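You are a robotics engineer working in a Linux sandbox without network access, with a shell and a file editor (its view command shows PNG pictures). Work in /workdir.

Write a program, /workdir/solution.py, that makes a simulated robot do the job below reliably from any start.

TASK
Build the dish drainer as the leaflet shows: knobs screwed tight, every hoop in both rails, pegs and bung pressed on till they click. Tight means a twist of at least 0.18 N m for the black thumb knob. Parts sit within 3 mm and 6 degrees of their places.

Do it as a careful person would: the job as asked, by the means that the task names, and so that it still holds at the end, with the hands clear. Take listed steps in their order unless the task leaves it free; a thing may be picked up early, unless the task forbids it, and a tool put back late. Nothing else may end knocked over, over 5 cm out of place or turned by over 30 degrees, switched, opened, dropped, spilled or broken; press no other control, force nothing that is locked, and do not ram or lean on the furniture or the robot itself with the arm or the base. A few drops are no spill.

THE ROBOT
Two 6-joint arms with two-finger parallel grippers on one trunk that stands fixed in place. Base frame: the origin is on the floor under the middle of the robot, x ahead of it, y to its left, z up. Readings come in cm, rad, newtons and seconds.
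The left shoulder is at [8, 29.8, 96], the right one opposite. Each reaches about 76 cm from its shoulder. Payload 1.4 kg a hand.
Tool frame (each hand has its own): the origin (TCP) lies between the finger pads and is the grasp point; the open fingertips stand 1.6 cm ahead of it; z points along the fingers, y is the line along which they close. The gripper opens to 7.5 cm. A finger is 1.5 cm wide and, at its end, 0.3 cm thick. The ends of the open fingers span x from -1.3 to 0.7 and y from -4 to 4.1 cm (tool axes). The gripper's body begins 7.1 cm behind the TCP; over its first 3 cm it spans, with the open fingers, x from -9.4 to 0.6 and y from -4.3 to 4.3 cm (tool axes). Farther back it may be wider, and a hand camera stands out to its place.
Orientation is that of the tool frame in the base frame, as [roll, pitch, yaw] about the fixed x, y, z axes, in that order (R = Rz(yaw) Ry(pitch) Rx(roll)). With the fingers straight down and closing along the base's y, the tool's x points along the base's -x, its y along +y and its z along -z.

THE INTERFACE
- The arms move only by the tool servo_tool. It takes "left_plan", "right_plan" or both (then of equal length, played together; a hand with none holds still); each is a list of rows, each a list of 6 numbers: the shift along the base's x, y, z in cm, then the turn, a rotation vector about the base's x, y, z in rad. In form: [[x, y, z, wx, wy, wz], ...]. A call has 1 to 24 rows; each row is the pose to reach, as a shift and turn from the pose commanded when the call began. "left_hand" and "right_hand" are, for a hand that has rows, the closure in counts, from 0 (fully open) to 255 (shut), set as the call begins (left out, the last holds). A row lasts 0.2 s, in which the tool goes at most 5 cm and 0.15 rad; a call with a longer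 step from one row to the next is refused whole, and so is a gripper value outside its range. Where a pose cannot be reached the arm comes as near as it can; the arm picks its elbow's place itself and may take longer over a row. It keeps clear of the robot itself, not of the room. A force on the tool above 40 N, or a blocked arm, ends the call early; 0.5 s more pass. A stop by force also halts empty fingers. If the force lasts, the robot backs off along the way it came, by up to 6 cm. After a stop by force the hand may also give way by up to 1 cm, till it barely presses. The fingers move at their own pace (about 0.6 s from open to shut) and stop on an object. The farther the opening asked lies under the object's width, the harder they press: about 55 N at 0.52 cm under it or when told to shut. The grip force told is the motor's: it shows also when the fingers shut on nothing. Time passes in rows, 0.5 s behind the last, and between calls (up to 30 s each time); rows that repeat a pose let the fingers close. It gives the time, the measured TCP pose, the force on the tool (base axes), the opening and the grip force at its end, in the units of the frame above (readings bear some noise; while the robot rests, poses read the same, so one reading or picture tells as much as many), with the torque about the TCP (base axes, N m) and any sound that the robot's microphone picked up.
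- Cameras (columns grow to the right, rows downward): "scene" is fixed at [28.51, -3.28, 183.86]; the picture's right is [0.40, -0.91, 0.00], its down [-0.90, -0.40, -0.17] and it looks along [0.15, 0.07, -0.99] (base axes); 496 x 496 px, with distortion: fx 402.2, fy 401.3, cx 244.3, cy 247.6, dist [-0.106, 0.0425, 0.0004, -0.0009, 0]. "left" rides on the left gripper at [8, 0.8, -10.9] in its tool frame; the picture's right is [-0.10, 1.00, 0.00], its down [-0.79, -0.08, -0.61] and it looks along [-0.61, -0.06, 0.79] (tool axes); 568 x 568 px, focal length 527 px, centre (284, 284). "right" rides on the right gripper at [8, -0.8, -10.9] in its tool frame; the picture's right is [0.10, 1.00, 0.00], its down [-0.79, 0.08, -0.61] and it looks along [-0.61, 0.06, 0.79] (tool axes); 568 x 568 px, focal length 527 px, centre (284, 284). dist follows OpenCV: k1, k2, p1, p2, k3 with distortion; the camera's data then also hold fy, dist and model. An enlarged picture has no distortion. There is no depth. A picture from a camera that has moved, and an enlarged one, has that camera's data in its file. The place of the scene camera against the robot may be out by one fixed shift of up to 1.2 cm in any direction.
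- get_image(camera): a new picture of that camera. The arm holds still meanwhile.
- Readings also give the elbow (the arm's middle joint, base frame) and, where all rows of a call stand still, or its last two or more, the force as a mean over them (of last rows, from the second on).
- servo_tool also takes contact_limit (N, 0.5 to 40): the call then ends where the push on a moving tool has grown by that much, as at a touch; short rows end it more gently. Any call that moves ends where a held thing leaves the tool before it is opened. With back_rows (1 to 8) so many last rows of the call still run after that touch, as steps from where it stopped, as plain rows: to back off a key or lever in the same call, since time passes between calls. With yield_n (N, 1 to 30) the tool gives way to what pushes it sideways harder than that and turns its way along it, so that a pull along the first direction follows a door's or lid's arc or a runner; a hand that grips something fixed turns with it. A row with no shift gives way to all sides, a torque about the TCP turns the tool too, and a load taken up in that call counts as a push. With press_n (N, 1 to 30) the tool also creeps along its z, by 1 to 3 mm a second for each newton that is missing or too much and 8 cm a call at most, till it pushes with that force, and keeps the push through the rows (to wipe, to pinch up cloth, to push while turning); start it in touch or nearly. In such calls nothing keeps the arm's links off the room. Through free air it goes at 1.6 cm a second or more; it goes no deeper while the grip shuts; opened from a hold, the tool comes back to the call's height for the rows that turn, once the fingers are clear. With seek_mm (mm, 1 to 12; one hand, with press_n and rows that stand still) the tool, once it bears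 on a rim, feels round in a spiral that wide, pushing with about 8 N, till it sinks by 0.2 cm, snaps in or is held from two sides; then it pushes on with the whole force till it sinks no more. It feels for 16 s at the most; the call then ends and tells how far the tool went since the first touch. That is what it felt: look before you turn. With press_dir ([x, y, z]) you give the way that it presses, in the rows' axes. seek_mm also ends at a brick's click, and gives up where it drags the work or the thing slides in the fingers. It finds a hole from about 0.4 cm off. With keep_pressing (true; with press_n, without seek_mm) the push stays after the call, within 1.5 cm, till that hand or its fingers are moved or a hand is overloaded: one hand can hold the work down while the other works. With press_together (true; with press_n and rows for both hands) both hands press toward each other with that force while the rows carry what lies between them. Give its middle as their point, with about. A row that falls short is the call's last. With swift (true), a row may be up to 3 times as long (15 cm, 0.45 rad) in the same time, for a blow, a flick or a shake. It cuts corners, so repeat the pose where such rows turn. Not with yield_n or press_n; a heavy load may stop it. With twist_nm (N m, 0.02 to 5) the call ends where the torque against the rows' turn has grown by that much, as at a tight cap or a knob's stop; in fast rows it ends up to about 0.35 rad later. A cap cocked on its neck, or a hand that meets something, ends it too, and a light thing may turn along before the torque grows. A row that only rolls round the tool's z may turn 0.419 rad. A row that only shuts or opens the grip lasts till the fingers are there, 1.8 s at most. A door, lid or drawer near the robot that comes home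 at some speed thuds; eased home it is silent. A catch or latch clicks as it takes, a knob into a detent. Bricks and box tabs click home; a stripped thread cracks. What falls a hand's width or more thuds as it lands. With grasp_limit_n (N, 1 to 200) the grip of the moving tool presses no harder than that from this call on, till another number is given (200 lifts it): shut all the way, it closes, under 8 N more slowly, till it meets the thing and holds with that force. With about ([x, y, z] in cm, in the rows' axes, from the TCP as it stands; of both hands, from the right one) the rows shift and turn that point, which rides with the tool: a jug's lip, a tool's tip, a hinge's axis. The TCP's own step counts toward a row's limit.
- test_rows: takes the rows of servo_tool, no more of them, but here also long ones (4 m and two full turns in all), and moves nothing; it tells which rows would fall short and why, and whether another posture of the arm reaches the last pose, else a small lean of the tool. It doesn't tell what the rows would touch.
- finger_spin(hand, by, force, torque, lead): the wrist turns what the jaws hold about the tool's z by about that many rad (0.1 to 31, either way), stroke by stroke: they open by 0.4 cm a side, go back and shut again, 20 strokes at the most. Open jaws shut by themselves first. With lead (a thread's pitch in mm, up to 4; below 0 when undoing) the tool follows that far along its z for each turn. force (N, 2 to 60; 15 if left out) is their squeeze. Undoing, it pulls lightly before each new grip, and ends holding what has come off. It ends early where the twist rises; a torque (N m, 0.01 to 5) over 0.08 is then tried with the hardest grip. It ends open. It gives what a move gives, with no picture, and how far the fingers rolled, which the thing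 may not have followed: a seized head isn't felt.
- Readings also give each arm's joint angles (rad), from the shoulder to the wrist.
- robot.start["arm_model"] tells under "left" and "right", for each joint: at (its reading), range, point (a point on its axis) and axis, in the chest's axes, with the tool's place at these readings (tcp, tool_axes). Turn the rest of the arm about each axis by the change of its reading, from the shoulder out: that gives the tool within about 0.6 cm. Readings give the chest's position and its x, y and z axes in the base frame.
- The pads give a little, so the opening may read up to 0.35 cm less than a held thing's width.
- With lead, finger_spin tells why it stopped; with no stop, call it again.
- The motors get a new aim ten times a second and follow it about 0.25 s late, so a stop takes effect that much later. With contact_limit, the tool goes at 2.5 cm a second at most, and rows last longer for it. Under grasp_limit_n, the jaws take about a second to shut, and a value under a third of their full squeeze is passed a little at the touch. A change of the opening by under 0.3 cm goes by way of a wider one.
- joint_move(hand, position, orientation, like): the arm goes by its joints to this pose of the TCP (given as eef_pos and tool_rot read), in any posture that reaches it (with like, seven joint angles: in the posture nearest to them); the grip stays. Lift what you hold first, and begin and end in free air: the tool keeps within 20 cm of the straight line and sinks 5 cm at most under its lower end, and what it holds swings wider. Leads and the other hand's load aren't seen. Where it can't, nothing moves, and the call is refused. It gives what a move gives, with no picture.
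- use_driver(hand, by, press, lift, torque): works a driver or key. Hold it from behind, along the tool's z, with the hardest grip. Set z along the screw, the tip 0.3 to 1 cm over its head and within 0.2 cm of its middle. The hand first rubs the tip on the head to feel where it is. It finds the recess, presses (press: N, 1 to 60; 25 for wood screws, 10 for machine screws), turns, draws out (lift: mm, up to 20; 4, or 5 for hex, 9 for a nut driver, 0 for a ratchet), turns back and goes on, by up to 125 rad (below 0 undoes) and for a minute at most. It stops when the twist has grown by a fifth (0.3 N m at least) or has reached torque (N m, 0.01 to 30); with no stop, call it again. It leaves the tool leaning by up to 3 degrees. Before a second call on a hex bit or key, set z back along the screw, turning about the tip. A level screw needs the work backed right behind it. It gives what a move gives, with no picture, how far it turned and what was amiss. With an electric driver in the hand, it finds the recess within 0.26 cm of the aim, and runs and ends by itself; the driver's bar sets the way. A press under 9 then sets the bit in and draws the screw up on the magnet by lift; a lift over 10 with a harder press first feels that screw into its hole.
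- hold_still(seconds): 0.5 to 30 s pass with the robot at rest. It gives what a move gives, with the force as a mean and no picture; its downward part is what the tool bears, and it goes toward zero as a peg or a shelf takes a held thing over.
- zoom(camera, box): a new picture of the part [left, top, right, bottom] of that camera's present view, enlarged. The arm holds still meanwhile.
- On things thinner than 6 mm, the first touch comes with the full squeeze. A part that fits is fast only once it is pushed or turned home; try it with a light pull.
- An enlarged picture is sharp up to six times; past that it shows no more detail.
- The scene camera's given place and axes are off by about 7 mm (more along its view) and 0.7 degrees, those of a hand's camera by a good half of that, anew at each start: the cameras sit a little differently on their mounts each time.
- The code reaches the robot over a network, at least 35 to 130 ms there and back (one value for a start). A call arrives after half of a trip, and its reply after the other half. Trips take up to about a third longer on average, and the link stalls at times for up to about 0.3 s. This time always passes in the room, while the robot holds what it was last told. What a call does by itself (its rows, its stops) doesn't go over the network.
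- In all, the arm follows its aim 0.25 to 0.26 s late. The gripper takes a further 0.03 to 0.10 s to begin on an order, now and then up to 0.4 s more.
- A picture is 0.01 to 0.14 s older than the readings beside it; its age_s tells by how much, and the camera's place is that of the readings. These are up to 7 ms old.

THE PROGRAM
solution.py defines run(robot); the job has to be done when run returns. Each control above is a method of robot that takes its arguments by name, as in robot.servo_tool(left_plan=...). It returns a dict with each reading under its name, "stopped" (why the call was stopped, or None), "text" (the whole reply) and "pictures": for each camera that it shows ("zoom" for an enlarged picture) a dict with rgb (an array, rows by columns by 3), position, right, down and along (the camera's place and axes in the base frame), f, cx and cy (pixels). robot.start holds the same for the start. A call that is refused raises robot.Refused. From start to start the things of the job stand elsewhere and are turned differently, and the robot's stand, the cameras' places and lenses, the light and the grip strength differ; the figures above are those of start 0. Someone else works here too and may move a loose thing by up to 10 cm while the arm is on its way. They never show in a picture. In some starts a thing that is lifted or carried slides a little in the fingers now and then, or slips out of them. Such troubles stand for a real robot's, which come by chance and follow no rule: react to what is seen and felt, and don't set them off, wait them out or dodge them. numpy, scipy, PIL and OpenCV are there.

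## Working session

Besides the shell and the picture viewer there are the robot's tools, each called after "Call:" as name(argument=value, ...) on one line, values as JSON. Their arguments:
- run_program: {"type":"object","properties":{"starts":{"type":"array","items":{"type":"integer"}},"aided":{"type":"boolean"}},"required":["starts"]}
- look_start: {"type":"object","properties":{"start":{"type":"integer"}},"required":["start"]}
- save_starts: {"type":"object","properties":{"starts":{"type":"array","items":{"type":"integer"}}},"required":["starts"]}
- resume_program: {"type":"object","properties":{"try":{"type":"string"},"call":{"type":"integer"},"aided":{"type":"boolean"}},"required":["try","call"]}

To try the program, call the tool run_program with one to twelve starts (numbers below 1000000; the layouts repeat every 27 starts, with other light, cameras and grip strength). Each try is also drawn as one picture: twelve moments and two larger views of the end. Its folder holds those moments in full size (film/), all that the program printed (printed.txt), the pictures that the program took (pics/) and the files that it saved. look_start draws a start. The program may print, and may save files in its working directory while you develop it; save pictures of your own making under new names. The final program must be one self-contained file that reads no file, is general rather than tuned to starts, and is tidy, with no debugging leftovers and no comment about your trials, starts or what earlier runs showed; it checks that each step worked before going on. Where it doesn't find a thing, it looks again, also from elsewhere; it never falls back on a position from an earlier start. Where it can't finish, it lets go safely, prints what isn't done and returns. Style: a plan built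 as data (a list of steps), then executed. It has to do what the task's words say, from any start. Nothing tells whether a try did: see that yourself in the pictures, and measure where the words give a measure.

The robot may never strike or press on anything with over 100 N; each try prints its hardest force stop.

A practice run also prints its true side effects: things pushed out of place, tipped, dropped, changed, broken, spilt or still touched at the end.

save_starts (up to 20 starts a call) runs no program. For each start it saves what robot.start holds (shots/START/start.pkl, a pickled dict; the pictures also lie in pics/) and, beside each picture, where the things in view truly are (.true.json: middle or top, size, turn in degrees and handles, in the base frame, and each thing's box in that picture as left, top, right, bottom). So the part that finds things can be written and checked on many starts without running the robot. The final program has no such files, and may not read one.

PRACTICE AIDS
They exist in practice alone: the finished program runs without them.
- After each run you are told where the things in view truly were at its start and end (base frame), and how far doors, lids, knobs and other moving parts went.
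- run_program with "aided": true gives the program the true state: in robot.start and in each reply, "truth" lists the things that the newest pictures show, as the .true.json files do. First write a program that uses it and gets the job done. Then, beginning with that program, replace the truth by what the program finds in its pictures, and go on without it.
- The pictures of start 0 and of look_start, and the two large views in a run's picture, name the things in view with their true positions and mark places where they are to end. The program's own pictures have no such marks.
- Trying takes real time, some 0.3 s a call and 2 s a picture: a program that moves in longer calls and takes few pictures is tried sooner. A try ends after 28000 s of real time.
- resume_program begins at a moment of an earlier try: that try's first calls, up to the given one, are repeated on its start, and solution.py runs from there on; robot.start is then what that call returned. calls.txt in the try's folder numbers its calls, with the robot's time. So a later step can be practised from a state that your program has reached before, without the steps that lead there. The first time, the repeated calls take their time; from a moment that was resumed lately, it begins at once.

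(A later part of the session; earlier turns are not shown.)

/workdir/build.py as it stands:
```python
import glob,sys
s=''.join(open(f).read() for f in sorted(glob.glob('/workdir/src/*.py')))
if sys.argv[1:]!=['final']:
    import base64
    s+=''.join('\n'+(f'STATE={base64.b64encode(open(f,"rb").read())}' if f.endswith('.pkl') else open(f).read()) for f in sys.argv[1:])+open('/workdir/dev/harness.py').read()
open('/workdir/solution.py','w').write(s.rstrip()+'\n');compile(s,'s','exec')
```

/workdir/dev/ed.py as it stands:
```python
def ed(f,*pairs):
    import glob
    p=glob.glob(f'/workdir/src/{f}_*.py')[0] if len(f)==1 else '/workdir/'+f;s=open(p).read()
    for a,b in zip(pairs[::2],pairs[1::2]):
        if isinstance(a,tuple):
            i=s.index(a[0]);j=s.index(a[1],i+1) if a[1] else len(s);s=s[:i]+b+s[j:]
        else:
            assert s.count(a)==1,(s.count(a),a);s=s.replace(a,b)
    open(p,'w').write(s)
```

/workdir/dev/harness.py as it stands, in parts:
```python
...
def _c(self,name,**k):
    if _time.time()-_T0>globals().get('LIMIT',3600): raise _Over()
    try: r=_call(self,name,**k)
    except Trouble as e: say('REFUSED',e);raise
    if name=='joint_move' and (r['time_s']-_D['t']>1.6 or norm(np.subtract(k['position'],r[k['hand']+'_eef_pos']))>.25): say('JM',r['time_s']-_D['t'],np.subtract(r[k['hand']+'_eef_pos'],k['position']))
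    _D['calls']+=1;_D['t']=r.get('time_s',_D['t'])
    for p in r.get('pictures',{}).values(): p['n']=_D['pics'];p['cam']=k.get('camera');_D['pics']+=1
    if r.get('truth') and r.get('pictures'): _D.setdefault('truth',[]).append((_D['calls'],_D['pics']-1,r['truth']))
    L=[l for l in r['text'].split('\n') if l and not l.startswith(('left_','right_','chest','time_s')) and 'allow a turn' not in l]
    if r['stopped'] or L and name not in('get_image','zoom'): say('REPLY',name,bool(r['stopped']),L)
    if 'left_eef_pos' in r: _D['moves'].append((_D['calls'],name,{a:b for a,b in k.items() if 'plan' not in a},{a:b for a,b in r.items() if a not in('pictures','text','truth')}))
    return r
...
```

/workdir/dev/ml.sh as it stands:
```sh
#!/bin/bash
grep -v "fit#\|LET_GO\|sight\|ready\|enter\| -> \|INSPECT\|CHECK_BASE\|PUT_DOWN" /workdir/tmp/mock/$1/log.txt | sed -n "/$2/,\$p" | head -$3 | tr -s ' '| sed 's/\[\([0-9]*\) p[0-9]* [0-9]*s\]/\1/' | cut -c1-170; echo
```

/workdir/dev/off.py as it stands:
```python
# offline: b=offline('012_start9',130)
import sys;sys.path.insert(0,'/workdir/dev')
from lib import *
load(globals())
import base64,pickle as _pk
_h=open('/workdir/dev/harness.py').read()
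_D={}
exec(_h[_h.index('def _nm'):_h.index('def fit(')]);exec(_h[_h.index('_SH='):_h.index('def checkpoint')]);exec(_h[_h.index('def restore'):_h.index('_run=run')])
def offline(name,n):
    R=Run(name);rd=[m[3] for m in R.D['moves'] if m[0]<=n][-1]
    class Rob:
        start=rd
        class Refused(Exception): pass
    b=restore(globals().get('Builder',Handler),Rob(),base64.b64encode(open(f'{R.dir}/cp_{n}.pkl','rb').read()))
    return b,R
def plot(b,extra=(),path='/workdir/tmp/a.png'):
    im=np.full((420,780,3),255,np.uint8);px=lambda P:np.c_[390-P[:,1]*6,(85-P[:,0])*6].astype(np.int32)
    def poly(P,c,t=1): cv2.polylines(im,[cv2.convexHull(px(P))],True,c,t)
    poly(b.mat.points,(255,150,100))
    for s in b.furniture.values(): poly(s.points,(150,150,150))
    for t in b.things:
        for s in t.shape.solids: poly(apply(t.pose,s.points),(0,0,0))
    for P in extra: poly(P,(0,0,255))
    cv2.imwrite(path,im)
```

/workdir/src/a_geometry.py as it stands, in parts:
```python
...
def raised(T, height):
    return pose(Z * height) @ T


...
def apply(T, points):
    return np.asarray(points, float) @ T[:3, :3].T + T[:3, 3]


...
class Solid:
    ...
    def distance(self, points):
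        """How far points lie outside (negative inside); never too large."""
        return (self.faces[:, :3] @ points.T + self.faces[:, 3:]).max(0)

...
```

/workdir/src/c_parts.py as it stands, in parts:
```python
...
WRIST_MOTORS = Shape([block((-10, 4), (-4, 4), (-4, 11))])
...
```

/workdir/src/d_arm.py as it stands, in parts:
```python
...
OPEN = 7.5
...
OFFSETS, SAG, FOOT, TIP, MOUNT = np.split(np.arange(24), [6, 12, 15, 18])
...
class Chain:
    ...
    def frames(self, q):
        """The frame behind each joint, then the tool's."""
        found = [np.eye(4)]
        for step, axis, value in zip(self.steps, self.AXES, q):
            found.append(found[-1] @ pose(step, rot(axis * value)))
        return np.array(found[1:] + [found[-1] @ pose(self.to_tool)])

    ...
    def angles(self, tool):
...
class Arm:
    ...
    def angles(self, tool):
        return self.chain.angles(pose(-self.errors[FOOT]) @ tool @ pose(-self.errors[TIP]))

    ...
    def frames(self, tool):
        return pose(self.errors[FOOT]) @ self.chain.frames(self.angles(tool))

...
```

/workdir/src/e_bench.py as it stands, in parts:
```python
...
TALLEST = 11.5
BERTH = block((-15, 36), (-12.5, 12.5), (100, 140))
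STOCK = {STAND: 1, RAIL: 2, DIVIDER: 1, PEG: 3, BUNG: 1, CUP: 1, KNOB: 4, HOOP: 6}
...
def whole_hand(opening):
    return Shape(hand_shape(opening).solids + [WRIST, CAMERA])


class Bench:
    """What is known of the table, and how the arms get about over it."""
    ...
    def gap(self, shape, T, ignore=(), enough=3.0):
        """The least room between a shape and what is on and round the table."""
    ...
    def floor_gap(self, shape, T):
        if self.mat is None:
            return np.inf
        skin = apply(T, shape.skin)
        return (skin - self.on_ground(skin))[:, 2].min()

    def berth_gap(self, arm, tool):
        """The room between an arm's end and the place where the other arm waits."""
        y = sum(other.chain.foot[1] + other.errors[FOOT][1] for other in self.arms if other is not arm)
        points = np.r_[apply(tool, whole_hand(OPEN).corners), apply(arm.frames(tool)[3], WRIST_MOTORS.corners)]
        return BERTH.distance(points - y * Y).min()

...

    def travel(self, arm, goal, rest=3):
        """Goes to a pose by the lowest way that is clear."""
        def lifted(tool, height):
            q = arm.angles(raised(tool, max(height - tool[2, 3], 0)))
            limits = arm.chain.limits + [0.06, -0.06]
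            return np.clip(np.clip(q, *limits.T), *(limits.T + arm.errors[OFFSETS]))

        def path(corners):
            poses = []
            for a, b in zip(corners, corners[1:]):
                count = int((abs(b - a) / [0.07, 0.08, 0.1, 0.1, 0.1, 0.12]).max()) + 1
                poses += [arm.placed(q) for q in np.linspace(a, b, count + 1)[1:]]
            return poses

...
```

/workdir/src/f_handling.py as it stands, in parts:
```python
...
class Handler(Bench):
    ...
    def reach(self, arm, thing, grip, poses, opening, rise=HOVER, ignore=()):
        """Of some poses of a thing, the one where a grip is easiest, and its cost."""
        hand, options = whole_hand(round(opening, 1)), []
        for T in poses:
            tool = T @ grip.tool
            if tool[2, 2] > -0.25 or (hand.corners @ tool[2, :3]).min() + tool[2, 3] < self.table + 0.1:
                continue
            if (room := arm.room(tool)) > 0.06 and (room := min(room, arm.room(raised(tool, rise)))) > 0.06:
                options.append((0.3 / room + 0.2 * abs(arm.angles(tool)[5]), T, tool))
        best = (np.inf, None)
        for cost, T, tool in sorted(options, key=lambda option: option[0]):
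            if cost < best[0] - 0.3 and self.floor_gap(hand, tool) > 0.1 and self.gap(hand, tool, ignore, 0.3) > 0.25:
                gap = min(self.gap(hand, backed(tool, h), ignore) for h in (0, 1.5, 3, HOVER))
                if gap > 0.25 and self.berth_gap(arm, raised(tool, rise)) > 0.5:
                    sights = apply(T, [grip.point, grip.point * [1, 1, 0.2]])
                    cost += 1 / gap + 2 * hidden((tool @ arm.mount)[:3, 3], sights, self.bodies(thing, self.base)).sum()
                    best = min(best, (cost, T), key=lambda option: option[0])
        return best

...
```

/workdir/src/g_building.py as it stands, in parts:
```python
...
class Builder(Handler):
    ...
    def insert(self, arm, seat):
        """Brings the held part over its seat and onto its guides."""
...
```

```bash
cd /workdir && bash dev/ml.sh 11_0 "=====" 60; bash dev/ml.sh 4_0 "=====" 70; cat tmp/mockcfg.py
```

```text
[0 p-1 0s] ===== find the base and the table
7 ===== calibrate the arms
7 ===== find the parts
7 ===== bring the base within reach
7 EXAMINE rail@[31.5 11. 74.7] T0
9 SET_ASIDE rail@[31.5 11. 74.7] T0 
9 GRASP rail@[31.5 11. 74.7] T0 move(left c=3.5 g=0.00 z0=[ 0. -0. -1.] to [41.99 49.5 74. ] x1=[-1. 0. -0.])
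23 EXAMINE rail@[37.5 11. 74.7] T0
26 SET_ASIDE rail@[37.5 11. 74.7] T0 
26 GRASP rail@[37.5 11. 74.7] T0 move(left c=3.2 g=0.00 z0=[ 0. -0. -1.] to [41.99 54. 74. ] x1=[-1. 0. -0.])
40 EXAMINE peg@[ 32.7 -15.5 74.7] T0
43 SET_ASIDE peg@[ 32.7 -15.5 74.7] T0 
43 GRASP peg@[ 32.7 -15.5 74.7] T0 move(right c=2.7 g=0.00 z0=[-0. 0. -1.] to [ 41.99 -24. 74.7 ] x1=[-0.5 0.87 -0. ])
56 EXAMINE knob@[27.25 1.2 74.42] T23
62 SET_ASIDE knob@[27.25 1.2 74.42] T23 
62 GRASP knob@[27.25 1.2 74.42] T23 move(left c=7.5 g=1.25 z0=[-0.23 -0.16 -0.96] to [32.99 27. 74.7 ] x1=[0.56 0.56 0.61])
76 PULL_BASE left [-15. -5. 0.]
91 ===== mount rail 1
91 EXAMINE rail@[41.99 49.5 73.85] T0
95 GRASP rail@[41.99 49.5 74. ] T0 move(left c=3.5 g=0.00 z0=[-0. 0. -1.] to [42. 6.5 75.32] x1=[ 0. 1. -0.])
117 ===== mount rail 2
117 EXAMINE rail@[41.99 54. 73.85] T0
121 GRASP rail@[41.99 54. 74. ] T0 move(left c=2.7 g=0.00 z0=[-0. 0. -1.] to [32. 6.5 75.32] x1=[ 0. 1. -0.])
143 ===== mount knob 1
143 EXAMINE knob@[32.99 27. 74.55] T0
146 GRASP knob@[32.99 27. 74.7 ] T0 move(left c=3.7 g=0.00 z0=[-0. -0. -1.] to [42. 18. 77.32] x1=[ 0. 1. -0.])
162 ROW 30
165 ===== mount knob 2
165 EXAMINE knob@[ 35.4 -30.2 74.7] T0
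168 GRASP knob@[ 35.4 -30.2 74.7] T0 move(right c=2.9 g=0.25 z0=[ 0.11 -0.07 -0.99] to [37. -0. 75.32] x1=[-0.99 0. -0.13])
181 EXAMINE knob@[37. -0. 75.17] T0
184 GRASP knob@[37. -0. 75.32] T0 move(left c=3.9 g=0.00 z0=[-0. -0. -1.] to [32. 18. 77.32] x1=[ 0. 1. -0.])
200 ROW 31
203 ===== mount knob 3
203 EXAMINE knob@[ 36.3 -39.8 75.8] T180
209 SET_ASIDE knob@[ 36.3 -39.8 75.8] T180 
209 GRASP knob@[ 36.3 -39.8 75.8] T180 move(right c=9.5 g=6.75 z0=[ 0.09 -0.6 -0.79] to [ 38.99 -33. 76.5 ] x1=[-0.56 -0.56 -0.61])
224 EXAMINE knob@[ 38.99 -33. 76.35] T180
230 SET_ASIDE knob@[ 38.99 -33. 76.5 ] T180 
230 GRASP knob@[ 38.99 -33. 76.5 ] T180 move(right c=9.4 g=6.25 z0=[ 0.4 0.69 -0.61] to [ 34.72 -30.87 76.02] x1=[-0.2 0.73 0.65])
239 TROUBLE in put_down the right arm has no clear way
239 RECOVER
239 STOW right
239 TROUBLE in put_down the right arm has no clear way
239 RECOVER
239 STOW right
239 TROUBLE in put_down the right arm has no clear way
239 RECOVER
239 STOW right
239 TROUBLE in put_down the right arm has no clear way
239 RECOVER
239 STOW right
239 TROUBLE in put_down the right arm has no clear way
239 ===== take the hands away
239 STOW right
239 TROUBLE in put_down the right arm has no clear way
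239 RECOVER
239 STOW right
239 TROUBLE in put_down the right arm has no clear way
239 RECOVER

[0 p-1 0s] ===== find the base and the table
7 ===== calibrate the arms
7 ===== find the parts
7 ===== bring the base within reach
7 EXAMINE rail@[28.9 15.3 74.7] T0
9 SET_ASIDE rail@[28.9 15.3 74.7] T0 
9 GRASP rail@[28.9 15.3 74.7] T0 move(left c=3.9 g=0.00 z0=[ 0. -0. -1.] to [42. 49.5 74. ] x1=[-1. 0. -0.])
23 EXAMINE rail@[37.7 11.2 74.7] T0
26 SET_ASIDE rail@[37.7 11.2 74.7] T0 
26 GRASP rail@[37.7 11.2 74.7] T0 move(left c=3.2 g=0.00 z0=[ 0. -0. -1.] to [42. 54. 74.] x1=[-1. 0. -0.])
40 EXAMINE divider@[ 53.8 -19.1 74.7] T0
43 SET_ASIDE divider@[ 53.8 -19.1 74.7] T0 
43 GRASP divider@[ 53.8 -19.1 74.7] T0 move(right c=2.9 g=0.50 z0=[ 0.26 0.02 -0.97] to [ 39. -28.5 74.7] x1=[-0.97 0. -0.26])
56 EXAMINE peg@[ 33.7 -13.55 74.7 ] T0
59 SET_ASIDE peg@[ 33.7 -13.55 74.7 ] T0 
59 GRASP peg@[ 33.7 -13.55 74.7 ] T0 move(right c=5.4 g=1.25 z0=[-0.18 0.58 -0.79] to [ 36. -33. 74.7] x1=[0.56 0.56 0.61])
72 EXAMINE knob@[34.6 -8.1 74.7] T0
77 SET_ASIDE knob@[34.6 -8.1 74.7] T0 
77 GRASP knob@[34.6 -8.1 74.7] T0 move(right c=2.6 g=0.00 z0=[-0. 0. -1.] to [ 46.5 -37.5 74. ] x1=[-0.71 -0.71 -0. ])
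90 PULL_BASE right [-13. -9. 0.]
104 ===== mount rail 1
104 EXAMINE rail@[42. 49.5 73.85] T0
108 GRASP rail@[42. 49.5 74. ] T0 move(left c=4.0 g=0.25 z0=[ 0.13 -0. -0.99] to [44.2 2.7 75.32] x1=[ 0. 0.99 -0.13])
130 ===== mount rail 2
130 EXAMINE rail@[42. 54. 73.85] T0
134 GRASP rail@[42. 54. 74.] T0 move(left c=2.8 g=0.00 z0=[-0. 0. -1.] to [34.2 2.7 75.32] x1=[ 0. 1. -0.])
156 ===== mount knob 1
156 EXAMINE knob@[ 24.82 -21.94 75.3 ] T85
162 SET_ASIDE knob@[ 24.82 -21.94 75.3 ] T85 
162 GRASP knob@[ 24.82 -21.94 75.3 ] T85 move(right c=8.3 g=4.25 z0=[-0.26 -0.15 -0.95] to [ 35.79 -39.12 74.27] x1=[-0.54 -0.31 -0.78])
170 TROUBLE in put_down the right arm has no clear way
170 RECOVER
170 STOW right
179 EXAMINE knob@[ 28.8 -26.9 74.7] T0
181 GRASP knob@[ 28.8 -26.9 74.7] T0 move(right c=3.3 g=0.25 z0=[-0.02 0.13 -0.99] to [39.2 0.2 75.32] x1=[-0.99 0. -0.13])
195 EXAMINE knob@[39.2 0.2 75.17] T0
199 GRASP knob@[39.2 0.2 75.32] T0 move(left c=4.1 g=0.00 z0=[-0. 0. -1.] to [44.2 14.2 77.32] x1=[ 0. 1. -0.])
214 ROW 30
217 ===== mount knob 2
217 EXAMINE knob@[ 33.77 -26.37 75.87] T87
223 SET_ASIDE knob@[ 33.77 -26.37 76.02] T87 
223 GRASP knob@[ 33.77 -26.37 76.02] T87 move(right c=8.3 g=4.25 z0=[-0.09 -0.32 -0.94] to [ 35.79 -39.12 74.27] x1=[-0.54 -0.31 -0.78])
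232 TROUBLE in put_down the right arm has no clear way
232 RECOVER
234 STOW right
243 EXAMINE knob@[ 33.77 -26.37 75.87] T87
248 SET_ASIDE knob@[ 33.77 -26.37 76.02] T87 
248 GRASP knob@[ 33.77 -26.37 76.02] T87 move(right c=8.3 g=4.25 z0=[-0.09 -0.32 -0.94] to [ 35.79 -39.12 74.27] x1=[-0.54 -0.31 -0.78])
257 TROUBLE in put_down the right arm has no clear way
257 RECOVER
259 STOW right
267 EXAMINE knob@[ 33.77 -26.37 75.87] T87
272 SET_ASIDE knob@[ 33.77 -26.37 76.02] T87 
272 GRASP knob@[ 33.77 -26.37 76.02] T87 move(right c=8.3 g=4.25 z0=[-0.09 -0.32 -0.94] to [ 35.79 -39.12 74.27] x1=[-0.54 -0.31 -0.78])
281 TROUBLE in put_down the right arm has no clear way
281 RECOVER
283 STOW right
291 EXAMINE knob@[ 33.77 -26.37 75.87] T87
296 SET_ASIDE knob@[ 33.77 -26.37 76.02] T87 
296 GRASP knob@[ 33.77 -26.37 76.02] T87 move(right c=8.3 g=4.25 z0=[-0.09 -0.32 -0.94] to [ 35.79 -39.12 74.27] x1=[-0.54 -0.31 -0.78])
305 TROUBLE in put_down the right arm has no clear way
305 RECOVER
307 STOW right
315 EXAMINE knob@[ 33.77 -26.37 75.87] T87
321 SET_ASIDE knob@[ 33.77 -26.37 76.02] T87 
321 GRASP knob@[ 33.77 -26.37 76.02] T87 move(right c=8.3 g=4.25 z0=[-0.09 -0.32 -0.94] to [ 35.79 -39.12 74.27] x1=[-0.54 -0.31 -0.78])
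329 TROUBLE in put_down the right arm has no clear way
329 ===== take the hands away
331 STOW right

MATY,LEAF=0,(17,0)
STIFFNESS=STIFFNESS*1e3
```

```bash
cd /workdir && cat >> tmp/mockcfg.py <<'EOF'
if os.environ.get('DBG'):
    _tr=Bench.travel
    def _t(self,arm,goal,rest=3):
        rec=[];ag=Bench.arm_gap
        def g(s,a,t):
            r=ag(s,a,t)
            rec.append((np.round(t[:3,3],1),np.round(a.angles(t),2),round(r,2),round(s.berth_gap(a,t),1),[ (round(s.gap(*e,[a.held]),1),round(s.floor_gap(*e),1)) for e in [(whole_hand(round(a.opening, 1)), t), (WRIST_MOTORS, a.frames(t)[3])]]));return r
        Bench.arm_gap=g
        try: _tr(self,arm,goal,rest)
        except Trouble:
            for r in rec: print(*r,file=sys.stderr)
            os._exit(1)
        finally: Bench.arm_gap=ag
    Bench.travel=_t
EOF
DBG=1 timeout 40 python dev/mock.py 4 2>&1 | sed 's/np.float64//g' | cut -c1-150 | awk 'NR<3 || NR%2==0' | head -120
```

```text
[ 26.  -21.3  81.1] [ 0.44  0.48  1.81  1.15  0.02 -0.06] 3.0 25.2 [(3.0, (5.3)), (3.0, (13.9))]
[ 35.2 -39.5  79. ] [-0.63  0.28  2.35  0.03 -0.8  -0.95] -1.13 50.5 [((2.2), (3.2)), ((-1.1), (13.7))]
[ 26.7 -21.9  80.3] [ 0.37  0.47  1.84  1.08 -0.03 -0.12] 2.2 28.0 [((2.2), (4.1)), (3.0, (13.9))]
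[ 28.2 -23.3  78.9] [ 0.24  0.45  1.91  0.94 -0.13 -0.23] 0.28 31.3 [((0.3), (2.3)), (3.0, (14.2))]
[ 29.8 -25.   77.9] [ 0.11  0.42  1.98  0.8  -0.23 -0.34] -1.78 34.0 [((-1.8), (1.2)), (3.0, (14.6))]
[ 31.4 -27.   77.2] [-0.03  0.39  2.05  0.66 -0.34 -0.45] -1.71 37.0 [((-1.7), (0.5)), (3.0, (15.2))]
[ 32.8 -29.3  76.9] [-0.16  0.37  2.12  0.52 -0.44 -0.56] -0.28 40.1 [((-0.3), (0.1)), (3.0, (14.5))]
[ 34.  -31.9  77. ] [-0.29  0.34  2.18  0.38 -0.54 -0.67] -0.55 43.3 [((-0.5), (0.3)), (3.0, (13.9))]
[ 34.8 -34.9  77.5] [-0.43  0.32  2.25  0.24 -0.64 -0.78] -0.66 46.4 [((-0.7), (1.5)), (3.0, (14.2))]
[ 35.2 -37.9  78.4] [-0.56  0.29  2.32  0.1  -0.74 -0.89] 0.41 49.2 [((1.5), (2.8)), ((0.4), (13.8))]
[ 35.2 -39.5  79. ] [-0.63  0.28  2.35  0.03 -0.8  -0.95] -1.13 50.5 [((2.2), (3.2)), ((-1.1), (13.7))]
[ 26.7 -21.9  81.4] [ 0.37  0.44  1.83  1.12 -0.03 -0.12] 2.73 28.0 [((2.7), (5.5)), (3.0, (15.0))]
[ 28.2 -23.3  80.4] [ 0.24  0.4   1.9   1.   -0.13 -0.23] 1.44 31.3 [((1.4), (3.8)), (3.0, (15.7))]
[ 29.7 -25.   79.7] [ 0.11  0.36  1.96  0.87 -0.23 -0.34] -0.7 34.0 [((-0.7), (3.1)), (3.0, (16.4))]
[ 31.3 -27.   79.4] [-0.03  0.32  2.03  0.75 -0.34 -0.45] -0.65 37.0 [((-0.6), (2.6)), (3.0, (17.4))]
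[ 32.7 -29.3  79.3] [-0.16  0.29  2.09  0.63 -0.44 -0.56] -0.65 40.1 [((-0.7), (2.6)), (3.0, (16.9))]
[ 34.  -31.9  79.7] [-0.29  0.25  2.16  0.5  -0.54 -0.67] -0.44 43.3 [((-0.4), (3.0)), (3.0, (16.6))]
[ 34.8 -34.8  80.3] [-0.43  0.21  2.22  0.38 -0.64 -0.78] -0.6 46.4 [((-0.2), (4.3)), (3.0, (17.0))]
[ 35.2 -37.9  81.3] [-0.56  0.17  2.29  0.26 -0.74 -0.89] 0.42 49.2 [((1.6), (5.8)), ((0.4), (16.8))]
[ 35.2 -39.5  80.4] [-0.63  0.22  2.34  0.11 -0.8  -0.95] -1.17 50.5 [((2.3), (4.7)), ((-1.2), (15.2))]
[ 26.  -21.3  83. ] [ 0.44  0.44  1.79  1.22  0.02 -0.06] 3.0 25.2 [(3.0, (7.3)), (3.0, (15.8))]
[ 26.7 -21.9  84.4] [ 0.37  0.37  1.79  1.24 -0.03 -0.12] 3.0 28.0 [(3.0, (8.5)), (3.0, (18.1))]
[ 28.1 -23.3  83.5] [ 0.24  0.33  1.86  1.12 -0.13 -0.23] 2.17 31.3 [((2.2), (6.9)), (3.0, (18.8))]
[ 29.7 -25.   82.9] [ 0.11  0.28  1.92  1.   -0.23 -0.34] 2.23 34.0 [((2.2), (6.2)), (3.0, (19.6))]
[ 31.3 -27.   82.5] [-0.03  0.24  1.99  0.88 -0.34 -0.45] 1.32 37.0 [((1.3), (5.8)), (3.0, (20.5))]
[ 32.7 -29.3  82.5] [-0.16  0.19  2.05  0.76 -0.44 -0.56] 1.16 40.1 [((1.2), (5.7)), (3.0, (20.1))]
[ 33.9 -31.9  82.8] [-0.29  0.15  2.11  0.65 -0.54 -0.67] -0.26 43.3 [((-0.3), (6.1)), (3.0, (19.7))]
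[ 34.8 -34.8  83.4] [-0.43  0.1   2.18  0.53 -0.64 -0.78] -0.57 46.4 [((-0.0), (7.4)), (3.0, (20.1))]
[ 35.2 -37.9  84.4] [-0.56  0.06  2.24  0.41 -0.74 -0.89] 0.43 49.2 [((1.8), (8.8)), ((0.4), (19.8))]
[ 35.3 -39.6  83.4] [-0.63  0.1   2.29  0.27 -0.8  -0.95] -1.23 50.6 [((2.3), (7.7)), ((-1.2), (18.2))]
[ 35.3 -39.6  80.4] [-0.63  0.22  2.33  0.11 -0.8  -0.95] -1.23 50.6 [((2.3), (4.7)), ((-1.2), (15.2))]
[ 26.2 -21.2  83.6] [ 0.44  0.43  1.77  1.25  0.02 -0.06] 3.0 25.1 [(3.0, (7.9)), (3.0, (16.4))]
[ 26.  -21.3  89. ] [ 0.44  0.32  1.68  1.45  0.02 -0.06] 3.0 25.2 [(3.0, (13.2)), (3.0, (21.7))]
[ 27.4 -22.6  88. ] [ 0.31  0.27  1.75  1.33 -0.08 -0.18] 3.0 30.1 [(3.0, (11.4)), (3.0, (22.5))]
[ 28.9 -24.1  87.2] [ 0.17  0.22  1.81  1.22 -0.18 -0.29] 3.0 32.6 [(3.0, (10.6)), (3.0, (23.3))]
[ 30.4 -26.   86.8] [ 0.04  0.17  1.87  1.11 -0.29 -0.4 ] 3.0 35.5 [(3.0, (10.1)), (3.0, (24.7))]
[ 32.  -28.1  86.6] [-0.09  0.12  1.94  1.   -0.39 -0.51] 3.0 38.5 [(3.0, (9.8)), (3.0, (24.4))]
[ 33.3 -30.5  86.7] [-0.23  0.07  2.    0.89 -0.49 -0.62] 2.12 41.7 [((2.1), (10.0)), (3.0, (24.0))]
[ 34.4 -33.3  87.2] [-0.36  0.02  2.06  0.78 -0.59 -0.73] 0.87 44.8 [((1.5), (10.5)), (3.0, (23.6))]
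[ 35.  -36.3  87.9] [-0.49 -0.03  2.13  0.67 -0.69 -0.84] 1.98 47.8 [((2.3), (11.9)), ((2.2), (24.0))]
[ 35.2 -39.5  89. ] [-0.63 -0.08  2.19  0.55 -0.8  -0.95] -1.13 50.5 [((2.2), (13.2)), ((-1.1), (23.7))]
[ 35.6 -39.8  85.5] [-0.63  0.04  2.24  0.38 -0.8  -0.95] -1.47 50.8 [((2.0), (9.7)), ((-1.5), (20.2))]
[ 35.6 -39.8  82.1] [-0.63  0.16  2.3   0.21 -0.8  -0.95] -1.46 50.8 [((2.0), (6.4)), ((-1.5), (16.9))]
[ 35.2 -39.5  79. ] [-0.63  0.28  2.35  0.03 -0.8  -0.95] -1.13 50.5 [((2.2), (3.2)), ((-1.1), (13.7))]
[ 26.5 -21.   85.7] [ 0.44  0.4   1.72  1.33  0.02 -0.06] 3.0 24.9 [(3.0, (9.8)), (3.0, (18.5))]
[ 26.3 -21.1  90.5] [ 0.44  0.31  1.63  1.51  0.02 -0.06] 3.0 25.0 [(3.0, (14.6)), (3.0, (23.3))]
[ 26.6 -21.9  92.5] [ 0.37  0.24  1.61  1.54 -0.03 -0.12] 3.0 28.0 [(3.0, (16.5)), (3.0, (26.1))]
[ 28.1 -23.4  91.6] [ 0.24  0.19  1.68  1.44 -0.13 -0.23] 3.0 31.3 [(3.0, (15.0)), (3.0, (26.9))]
[ 29.6 -25.   91. ] [ 0.11  0.13  1.74  1.33 -0.23 -0.34] 3.0 34.0 [(3.0, (14.4)), (3.0, (27.8))]
[ 31.2 -27.   90.7] [-0.03  0.08  1.8   1.22 -0.34 -0.45] 3.0 37.0 [(3.0, (14.0)), (3.0, (28.7))]
[ 32.6 -29.3  90.7] [-0.16  0.03  1.86  1.12 -0.44 -0.56] 3.0 40.1 [(3.0, (13.9)), (3.0, (28.3))]
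[ 33.8 -31.9  91. ] [-0.29 -0.02  1.92  1.01 -0.54 -0.67] 3.0 43.3 [(3.0, (14.3)), (3.0, (27.9))]
[ 34.7 -34.8  91.5] [-0.43 -0.08  1.99  0.9  -0.64 -0.78] 3.0 46.3 [(3.0, (15.5)), (3.0, (28.2))]
[ 35.1 -37.9  92.4] [-0.56 -0.13  2.05  0.79 -0.74 -0.89] 0.44 49.2 [((2.4), (16.9)), ((0.4), (27.9))]
[ 35.6 -39.8  91.1] [-0.63 -0.1   2.11  0.65 -0.8  -0.95] -1.46 50.8 [((2.0), (15.3)), ((-1.5), (25.9))]
[ 36.1 -40.2  87.4] [-0.63  0.01  2.18  0.48 -0.8  -0.95] -1.81 51.2 [((1.7), (11.6)), ((-1.8), (22.1))]
[ 36.1 -40.1  83.8] [-0.63  0.12  2.25  0.3  -0.8  -0.95] -1.79 51.2 [((1.7), (8.1)), ((-1.8), (18.6))]
[ 35.6 -39.8  80.5] [-0.63  0.23  2.32  0.12 -0.8  -0.95] -1.43 50.8 [((2.1), (4.7)), ((-1.4), (15.3))]
[ 27.  -20.8  83.6] [ 0.44  0.44  1.74  1.25  0.02 -0.06] 3.0 24.9 [(3.0, (7.4)), (3.0, (16.7))]
[ 28.4 -20.2  89.1] [ 0.44  0.36  1.6   1.43  0.02 -0.06] 3.0 24.6 [(3.0, (12.0)), (3.0, (22.8))]
[ 28.6 -20.1  94.9] [ 0.44  0.27  1.46  1.62  0.02 -0.06] 3.0 24.9 [(3.0, (17.8)), (3.0, (29.3))]
[ 28.9 -21.1  97.5] [ 0.37  0.2   1.42  1.67 -0.03 -0.12] 3.0 28.1 [(3.0, (20.4)), (3.0, (32.9))]
[ 30.2 -22.8  97. ] [ 0.24  0.15  1.48  1.58 -0.13 -0.23] 3.0 30.9 [(3.0, (20.3)), (3.0, (33.8))]
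[ 31.4 -24.8  96.7] [ 0.11  0.09  1.54  1.49 -0.23 -0.34] 3.0 33.9 [(3.0, (20.1)), (3.0, (34.4))]
[ 32.7 -27.   96.6] [-0.03  0.04  1.6   1.4  -0.34 -0.45] 3.0 37.0 [(3.0, (19.9)), (3.0, (34.6))]
[ 33.7 -29.4  96.8] [-0.16 -0.02  1.66  1.31 -0.44 -0.56] 3.0 40.2 [(3.0, (20.0)), (3.0, (34.2))]
[ 34.6 -32.1  97.1] [-0.29 -0.07  1.73  1.22 -0.54 -0.67] 3.0 43.4 [(3.0, (20.4)), (3.0, (33.9))]
[ 35.1 -35.   97.7] [-0.43 -0.13  1.79  1.13 -0.64 -0.78] 3.0 46.4 [(3.0, (21.6)), (3.0, (34.2))]
[ 35.3 -38.   98.5] [-0.56 -0.18  1.85  1.04 -0.74 -0.89] 0.42 49.2 [(3.0, (22.9)), ((0.4), (33.9))]
[ 35.9 -40.   96.8] [-0.63 -0.16  1.93  0.9  -0.8  -0.95] -1.67 51.0 [((1.8), (21.0)), ((-1.7), (31.6))]
[ 36.9 -40.7  92.4] [-0.63 -0.06  2.02  0.71 -0.8  -0.95] -2.36 51.7 [((1.1), (16.7)), ((-2.4), (27.2))]
[ 37.1 -40.9  88.2] [-0.63  0.04  2.12  0.51 -0.8  -0.95] -2.55 51.9 [((0.9), (12.4)), ((-2.6), (22.9))]
[ 36.8 -40.6  84.2] [-0.63  0.13  2.21  0.32 -0.8  -0.95] -2.28 51.7 [((1.2), (8.4)), ((-2.3), (18.9))]
[ 35.8 -40.   80.6] [-0.63  0.23  2.3   0.13 -0.8  -0.95] -1.6 51.0 [((1.9), (4.8)), ((-1.6), (15.3))]
[ 28.3 -20.2  83.3] [ 0.44  0.46  1.71  1.22  0.02 -0.06] 3.0 24.7 [(3.0, (6.5)), (3.0, (17.1))]
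[ 32.  -18.5  88.6] [ 0.44  0.4   1.51  1.36  0.02 -0.06] 3.0 24.1 [(3.0, (11.5)), (3.0, (24.2))]
[ 34.4 -17.3  94.6] [ 0.44  0.35  1.32  1.5   0.02 -0.06] 3.0 24.2 [(3.0, (17.6)), (3.0, (31.9))]
[ 35.4 -16.9 101. ] [ 0.44  0.29  1.12  1.65  0.02 -0.06] 3.0 24.2 [(3.0, (24.0)), (3.0, (38.6))]
[ 35.8 -18.3 104.2] [ 0.37  0.24  1.05  1.69 -0.03 -0.12] 3.0 26.2 [(3.0, (27.2)), (3.0, (41.8))]
[ 36.5 -21.3 104.4] [ 0.24  0.18  1.12  1.64 -0.13 -0.23] 3.0 29.8 [(3.0, (27.3)), (3.0, (41.9))]
[ 36.9 -24.2 104.6] [ 0.11  0.12  1.18  1.59 -0.23 -0.34] 3.0 33.5 [(3.0, (28.0)), (3.0, (42.4))]
[ 37.1 -27.1 104.8] [-0.03  0.07  1.25  1.54 -0.34 -0.45] 3.0 37.1 [(3.0, (28.2)), (3.0, (42.3))]
[ 37.1 -30.  105.2] [-0.16  0.01  1.32  1.49 -0.44 -0.56] 3.0 40.5 [(3.0, (28.6)), (3.0, (42.2))]
[ 36.9 -32.8 105.6] [-0.29 -0.05  1.38  1.44 -0.54 -0.67] 3.0 43.8 [(3.0, (29.0)), (3.0, (41.9))]
[ 36.4 -35.5 106.1] [-0.43 -0.11  1.45  1.39 -0.64 -0.78] 3.0 46.7 [(3.0, (30.0)), (3.0, (42.3))]
[ 35.6 -38.2 106.6] [-0.56 -0.16  1.51  1.34 -0.74 -0.89] 0.36 49.3 [(3.0, (31.1)), ((0.4), (41.9))]
[ 36.3 -40.3 104.7] [-0.63 -0.16  1.61  1.21 -0.8  -0.95] -1.93 51.3 [((1.6), (28.9)), ((-1.9), (39.4))]
[ 37.9 -41.4 100. ] [-0.63 -0.08  1.73  1.02 -0.8  -0.95] -3.1 52.5 [((0.4), (24.2)), ((-3.1), (34.7))]
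[ 38.7 -42.1  95.2] [-0.63 -0.01  1.86  0.82 -0.8  -0.95] -3.71 53.1 [((-0.2), (19.4)), ((-3.7), (29.9))]
[ 38.8 -42.1  90.5] [-0.63  0.06  1.98  0.62 -0.8  -0.95] -3.78 53.1 [((-0.3), (14.8)), ((-3.8), (25.3))]
[ 38.2 -41.7  86.1] [-0.63  0.14  2.1   0.43 -0.8  -0.95] -3.33 52.7 [((0.2), (10.4)), ((-3.3), (20.9))]
[ 37.  -40.8  82.3] [-0.63  0.21  2.23  0.23 -0.8  -0.95] -2.42 51.8 [((1.1), (6.5)), ((-2.4), (17.0))]
[ 35.2 -39.5  79. ] [-0.63  0.28  2.35  0.03 -0.8  -0.95] -1.13 50.5 [((2.2), (3.2)), ((-1.1), (13.7))]
```

```bash
cd /workdir && python - <<'EOF'
import sys;sys.path.insert(0,'dev')
from ed import ed
ed('e',('    def berth_gap','    def travel'),'''    def wrist_gap(self, arm, tool):
        """The room round an arm's wrist, and between its end and where the other arm waits."""
        wrist = arm.frames(tool)[3]
        y = sum(other.chain.foot[1] + other.errors[FOOT][1] for other in self.arms if other is not arm)
        points = np.r_[apply(tool, whole_hand(OPEN).corners), apply(wrist, WRIST_MOTORS.corners)]
        return min(BERTH.distance(points - y * Y).min(), self.gap(WRIST_MOTORS, wrist, [arm.held]),
                   self.floor_gap(WRIST_MOTORS, wrist))

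    def arm_gap(self, arm, tool):
        moving = [(whole_hand(round(arm.opening, 1)), tool)]
        if arm.held:
            moving.append((arm.held.shape, tool @ arm.hold))
        gaps = [min(self.gap(*each, [arm.held]), self.floor_gap(*each)) for each in moving]
        return min(self.wrist_gap(arm, tool), *gaps)

''')
ed('f','if gap > 0.25 and self.berth_gap(arm, raised(tool, rise)) > 0.5:','if gap > 0.25 and min(self.wrist_gap(arm, raised(tool, h)) for h in (0, rise)) > 1.0:')
EOF
timeout 570 python dev/mock.py 11 4 0 1 2 3 5 6 7 8 9 10 12 13 14 15 16 2>&1 | cut -c1-330
```

```text
11 sim 1277 cpu 44 puts 10 hits [] base [37.  1.] rows [30, 31, 30, 30] The dish drainer is built.
4 sim 1287 cpu 45 puts 11 hits [] base [39.2 -2.8] rows [30, 30, 30, 30] The dish drainer is built.
0 sim 1111 cpu 39 puts 8 hits [] base [39. 13.] rows [16, 16, 30, 30] The dish drainer is built.
1 sim 1166 cpu 38 puts 9 hits [] base [39. 13.] rows [16, 16, 30, 30] The dish drainer is built.
3 sim 713 cpu 33 puts 9 hits [] base [40. -3.] rows [30, 30, 30] mount knob 4: the knob cannot be gripped where it lies | Not done: mount knob 4
2 sim 1302 cpu 47 puts 12 hits [] base [42.9 -5.6] rows [30, 30, 30, 30] The dish drainer is built.
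5 sim 1370 cpu 45 puts 13 hits [] base [38.  0.] rows [23, 24, 29, 30] The dish drainer is built.
6 sim 1184 cpu 36 puts 8 hits [] base [41. -7.] rows [29, 30, 30, 30] The dish drainer is built.
7 sim 1142 cpu 37 puts 8 hits [] base [40.4 -5. ] rows [30, 30, 29, 30] The dish drainer is built.
8 sim 1121 cpu 37 puts 7 hits [] base [39.1  1. ] rows [30, 30, 29, 30] The dish drainer is built.
9 sim 1255 cpu 47 puts 11 hits [] base [38.9 -2.7] rows [30, 30, 30, 30] The dish drainer is built.
10 sim 1284 cpu 44 puts 11 hits [] base [37. 10.] rows [21, 20, 30, 30] The dish drainer is built.
12 sim 1293 cpu 46 puts 11 hits [] base [35.2  4.5] rows [30, 31, 30, 30] The dish drainer is built.
13 sim 1364 cpu 49 puts 14 hits [] base [39.1 -1.8] rows [30, 30, 30, 30] The dish drainer is built.
15 sim 386 cpu 20 puts 3 hits [] base [37. 10.] rows [21] mount knob 2: the left arm has no clear way | Not done: mount knob 2
14 sim 1186 cpu 39 puts 9 hits [] base [40.7 -4.7] rows [30, 30, 29, 30] The dish drainer is built.
16 sim 1296 cpu 46 puts 10 hits [] base [43.1 -5. ] rows [30, 30, 29, 30] mount peg 3: the peg cannot be gripped where it lies | Not done: mount peg 3
```

```bash
cd /workdir && bash dev/ml.sh 15_0 "mount knob 2" 12; DBG=1 timeout 40 python dev/mock.py 15 2>&1 | sed 's/np.float64//g' | cut -c1-150 | awk 'NR<14 || NR%6==0' | head -50
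```

```text
142 ===== mount knob 2
142 EXAMINE knob@[ 34. -14.5 74.7] T0
146 GRASP knob@[ 34. -14.5 74.7] T0 move(left c=5.5 g=0.00 z0=[-0. 0. -1.] to [32. 27. 77.32] x1=[-0. 1. -0.])
148 TROUBLE in grasp the left arm has no clear way
148 RECOVER
151 EXAMINE knob@[ 34. -14.5 74.7] T0
154 GRASP knob@[ 34. -14.5 74.7] T0 move(left c=5.5 g=0.00 z0=[-0. 0. -1.] to [32. 27. 77.32] x1=[-0. 1. -0.])
156 TROUBLE in grasp the left arm has no clear way
156 RECOVER
159 EXAMINE knob@[ 34. -14.5 74.7] T0
162 GRASP knob@[ 34. -14.5 74.7] T0 move(left c=5.5 g=0.00 z0=[-0. 0. -1.] to [32. 27. 77.32] x1=[-0. 1. -0.])
164 TROUBLE in grasp the left arm has no clear way

15 sim 0 cpu 0 puts 0 hits [] base [52. 11.] rows [] Traceback (most recent call last): |   File "<string>" |   File "/workdir/src/e_bench.py" |     e
```

```bash
cd /workdir && sed -i 's/s.berth_gap/s.wrist_gap/' tmp/mockcfg.py; DBG=1 timeout 25 python dev/mock.py 15 2>&1 | sed 's/np.float64//g' | cut -c1-150 | awk 'NR<3 || NR>120 && NR%2==0' | head -40
```

```text
[ 22.  30. 104.] [-0.   -0.54  1.73  1.6  -0.   -0.  ] 3.0 3.0 [(3.0, (28.3)), (3.0, (42.4))]
[ 34.  -14.5  81.2] [-0.93  1.13  0.52  1.49  0.   -1.9 ] 2.33 2.3 [(3.0, (4.9)), (3.0, (19.0))]
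[ 34.3 -11.4  87.6] [-0.89  1.05  0.43  1.71 -0.   -1.81] -2.17 -2.2 [(3.0, (10.8)), (3.0, (25.1))]
[ 33.5 -13.8  84. ] [-0.93  1.13  0.41  1.64  0.   -1.9 ] 1.21 1.2 [(3.0, (7.6)), (3.0, (21.7))]
[ 34.  -14.5  81.2] [-0.93  1.13  0.52  1.49  0.   -1.9 ] 2.33 2.3 [(3.0, (4.9)), (3.0, (19.0))]
[ 23.5  28.8 104.7] [-0.05 -0.46  1.66  1.61 -0.   -0.1 ] 3.0 3.0 [(3.0, (28.9)), (3.0, (43.1))]
[ 26.6  25.9 105.7] [-0.14 -0.3   1.52  1.62 -0.   -0.29] 3.0 3.0 [(3.0, (28.8)), (3.0, (44.2))]
[ 29.6  22.3 106.1] [-0.23 -0.14  1.38  1.63 -0.   -0.48] 3.0 3.0 [(3.0, (28.8)), (3.0, (43.3))]
[ 32.3  18.3 105.9] [-0.33  0.01  1.25  1.64 -0.   -0.67] 3.0 3.0 [(3.0, (28.6)), (3.0, (43.1))]
[ 34.5  13.7 105.1] [-0.42  0.17  1.11  1.65 -0.   -0.86] 3.0 3.0 [(3.0, (27.8)), (3.0, (42.3))]
[ 36.2   8.7 103.7] [-0.51  0.33  0.97  1.67 -0.   -1.05] 3.0 3.0 [(3.0, (26.4)), (3.0, (40.9))]
[ 37.1   3.4 101.6] [-0.6   0.48  0.84  1.68 -0.   -1.24] 3.0 3.0 [(3.0, (24.3)), (3.0, (38.8))]
[37.2 -1.8 99. ] [-0.7   0.64  0.7   1.69 -0.   -1.43] 3.0 3.0 [(3.0, (21.8)), (3.0, (36.2))]
[36.4 -7.  95.8] [-0.79  0.8   0.56  1.7  -0.   -1.62] 0.56 0.6 [(3.0, (18.6)), (3.0, (33.1))]
[ 34.7 -11.8  92.1] [-0.88  0.95  0.43  1.71 -0.   -1.81] -4.04 -4.0 [(3.0, (15.0)), (3.0, (29.5))]
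[ 33.8 -14.3  87.1] [-0.93  1.06  0.41  1.64  0.   -1.9 ] -2.07 -2.1 [(3.0, (10.8)), (3.0, (24.7))]
[ 34.  -14.5  81.2] [-0.93  1.13  0.52  1.49  0.   -1.9 ] 2.33 2.3 [(3.0, (4.9)), (3.0, (19.0))]
[ 23.2  30.  107.8] [-0.   -0.48  1.54  1.68 -0.   -0.  ] 3.0 3.0 [(3.0, (32.1)), (3.0, (45.9))]
[ 25.3  28.5 110. ] [-0.05 -0.37  1.39  1.72 -0.   -0.11] 3.0 3.0 [(3.0, (34.2)), (3.0, (48.1))]
[ 28.6  25.1 110.4] [-0.16 -0.22  1.27  1.72 -0.   -0.32] 3.0 3.0 [(3.0, (33.1)), (3.0, (48.5))]
[ 31.6  20.9 110.3] [-0.26 -0.07  1.15  1.72 -0.   -0.53] 3.0 3.0 [(3.0, (32.9)), (3.0, (47.2))]
[ 34.1  16.2 109.6] [-0.36  0.09  1.03  1.72 -0.   -0.74] 3.0 3.0 [(3.0, (32.1)), (3.0, (46.4))]
[ 36.   10.9 108.3] [-0.47  0.24  0.91  1.72 -0.   -0.95] 3.0 3.0 [(3.0, (30.8)), (3.0, (45.1))]
[ 37.2   5.3 106.5] [-0.57  0.39  0.78  1.72 -0.   -1.16] 3.0 3.0 [(3.0, (29.0)), (3.0, (43.2))]
[ 37.4  -0.5 104. ] [-0.67  0.54  0.66  1.72 -0.   -1.37] 3.0 3.0 [(3.0, (26.6)), (3.0, (40.7))]
[ 36.7  -6.2 101.1] [-0.77  0.69  0.54  1.72 -0.   -1.59] 2.32 2.3 [(3.0, (23.7)), (3.0, (37.8))]
[ 35.  -11.7  97.6] [-0.88  0.84  0.42  1.72 -0.   -1.8 ] -3.77 -3.8 [(3.0, (20.2)), (3.0, (34.3))]
[ 34.2 -14.7  90.9] [-0.93  0.99  0.41  1.64  0.   -1.9 ] -4.46 -4.5 [(3.0, (14.4)), (3.0, (28.0))]
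[ 34.  -14.5  81.2] [-0.93  1.13  0.52  1.49  0.   -1.9 ] 2.33 2.3 [(3.0, (4.9)), (3.0, (19.0))]
```

```bash
cd /workdir && sed -i 's/BERTH = block((-15, 36), (-12.5, 12.5), (100, 140))/BERTH = block((-15, 36), (-12.5, 12.5), (0, 140))/' src/e_bench.py && timeout 570 python dev/mock.py 15 11 4 0  2>&1 | cut -c1-330; SURVEY=1 SCREW=1 timeout 300 python dev/mock.py 10 7 2>&1 | cut -c1-330
```

```text
15 sim 1175 cpu 44 puts 9 hits [] base [37. 10.] rows [21, 20, 30, 30] The dish drainer is built.
11 sim 1277 cpu 53 puts 10 hits [] base [37.  1.] rows [30, 31, 30, 30] The dish drainer is built.
0 sim 1111 cpu 41 puts 8 hits [] base [39. 13.] rows [16, 16, 30, 30] The dish drainer is built.
4 sim 1288 cpu 50 puts 11 hits [] base [39.2 -2.8] rows [30, 30, 30, 30] The dish drainer is built.
7 sim 1736 cpu 52 puts 8 hits [] base [40.4 -5. ] rows [] mount bung 1: the bung was not where it had been | The dish drainer is built.
10 sim 1932 cpu 54 puts 11 hits [] base [37. 10.] rows [] The dish drainer is built.
```

```bash
cd /workdir
sed -i "s/get('LIMIT',3600)/get('LIMIT',4200)/" dev/harness.py; python build.py && mkdir -p tmp/snap && rm -rf tmp/snap/* && cp -r src tmp/snap/src028 && (nohup python dev/mock.py 0:1 1:1 2:1 4:1 5:1 6:1 7:1 8:1 9:1 10:1 11:1 12:1 13:1 14:1 15:1 16:1 0:2 1:2 2:2 4:2 5:2 6:2 7:2 8:2 9:2 10:2 11:2 12:2 13:2 14:2 15:2 16:2 > tmp/mock_all.txt 2>&1 &)
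```

```text
(no output)
```

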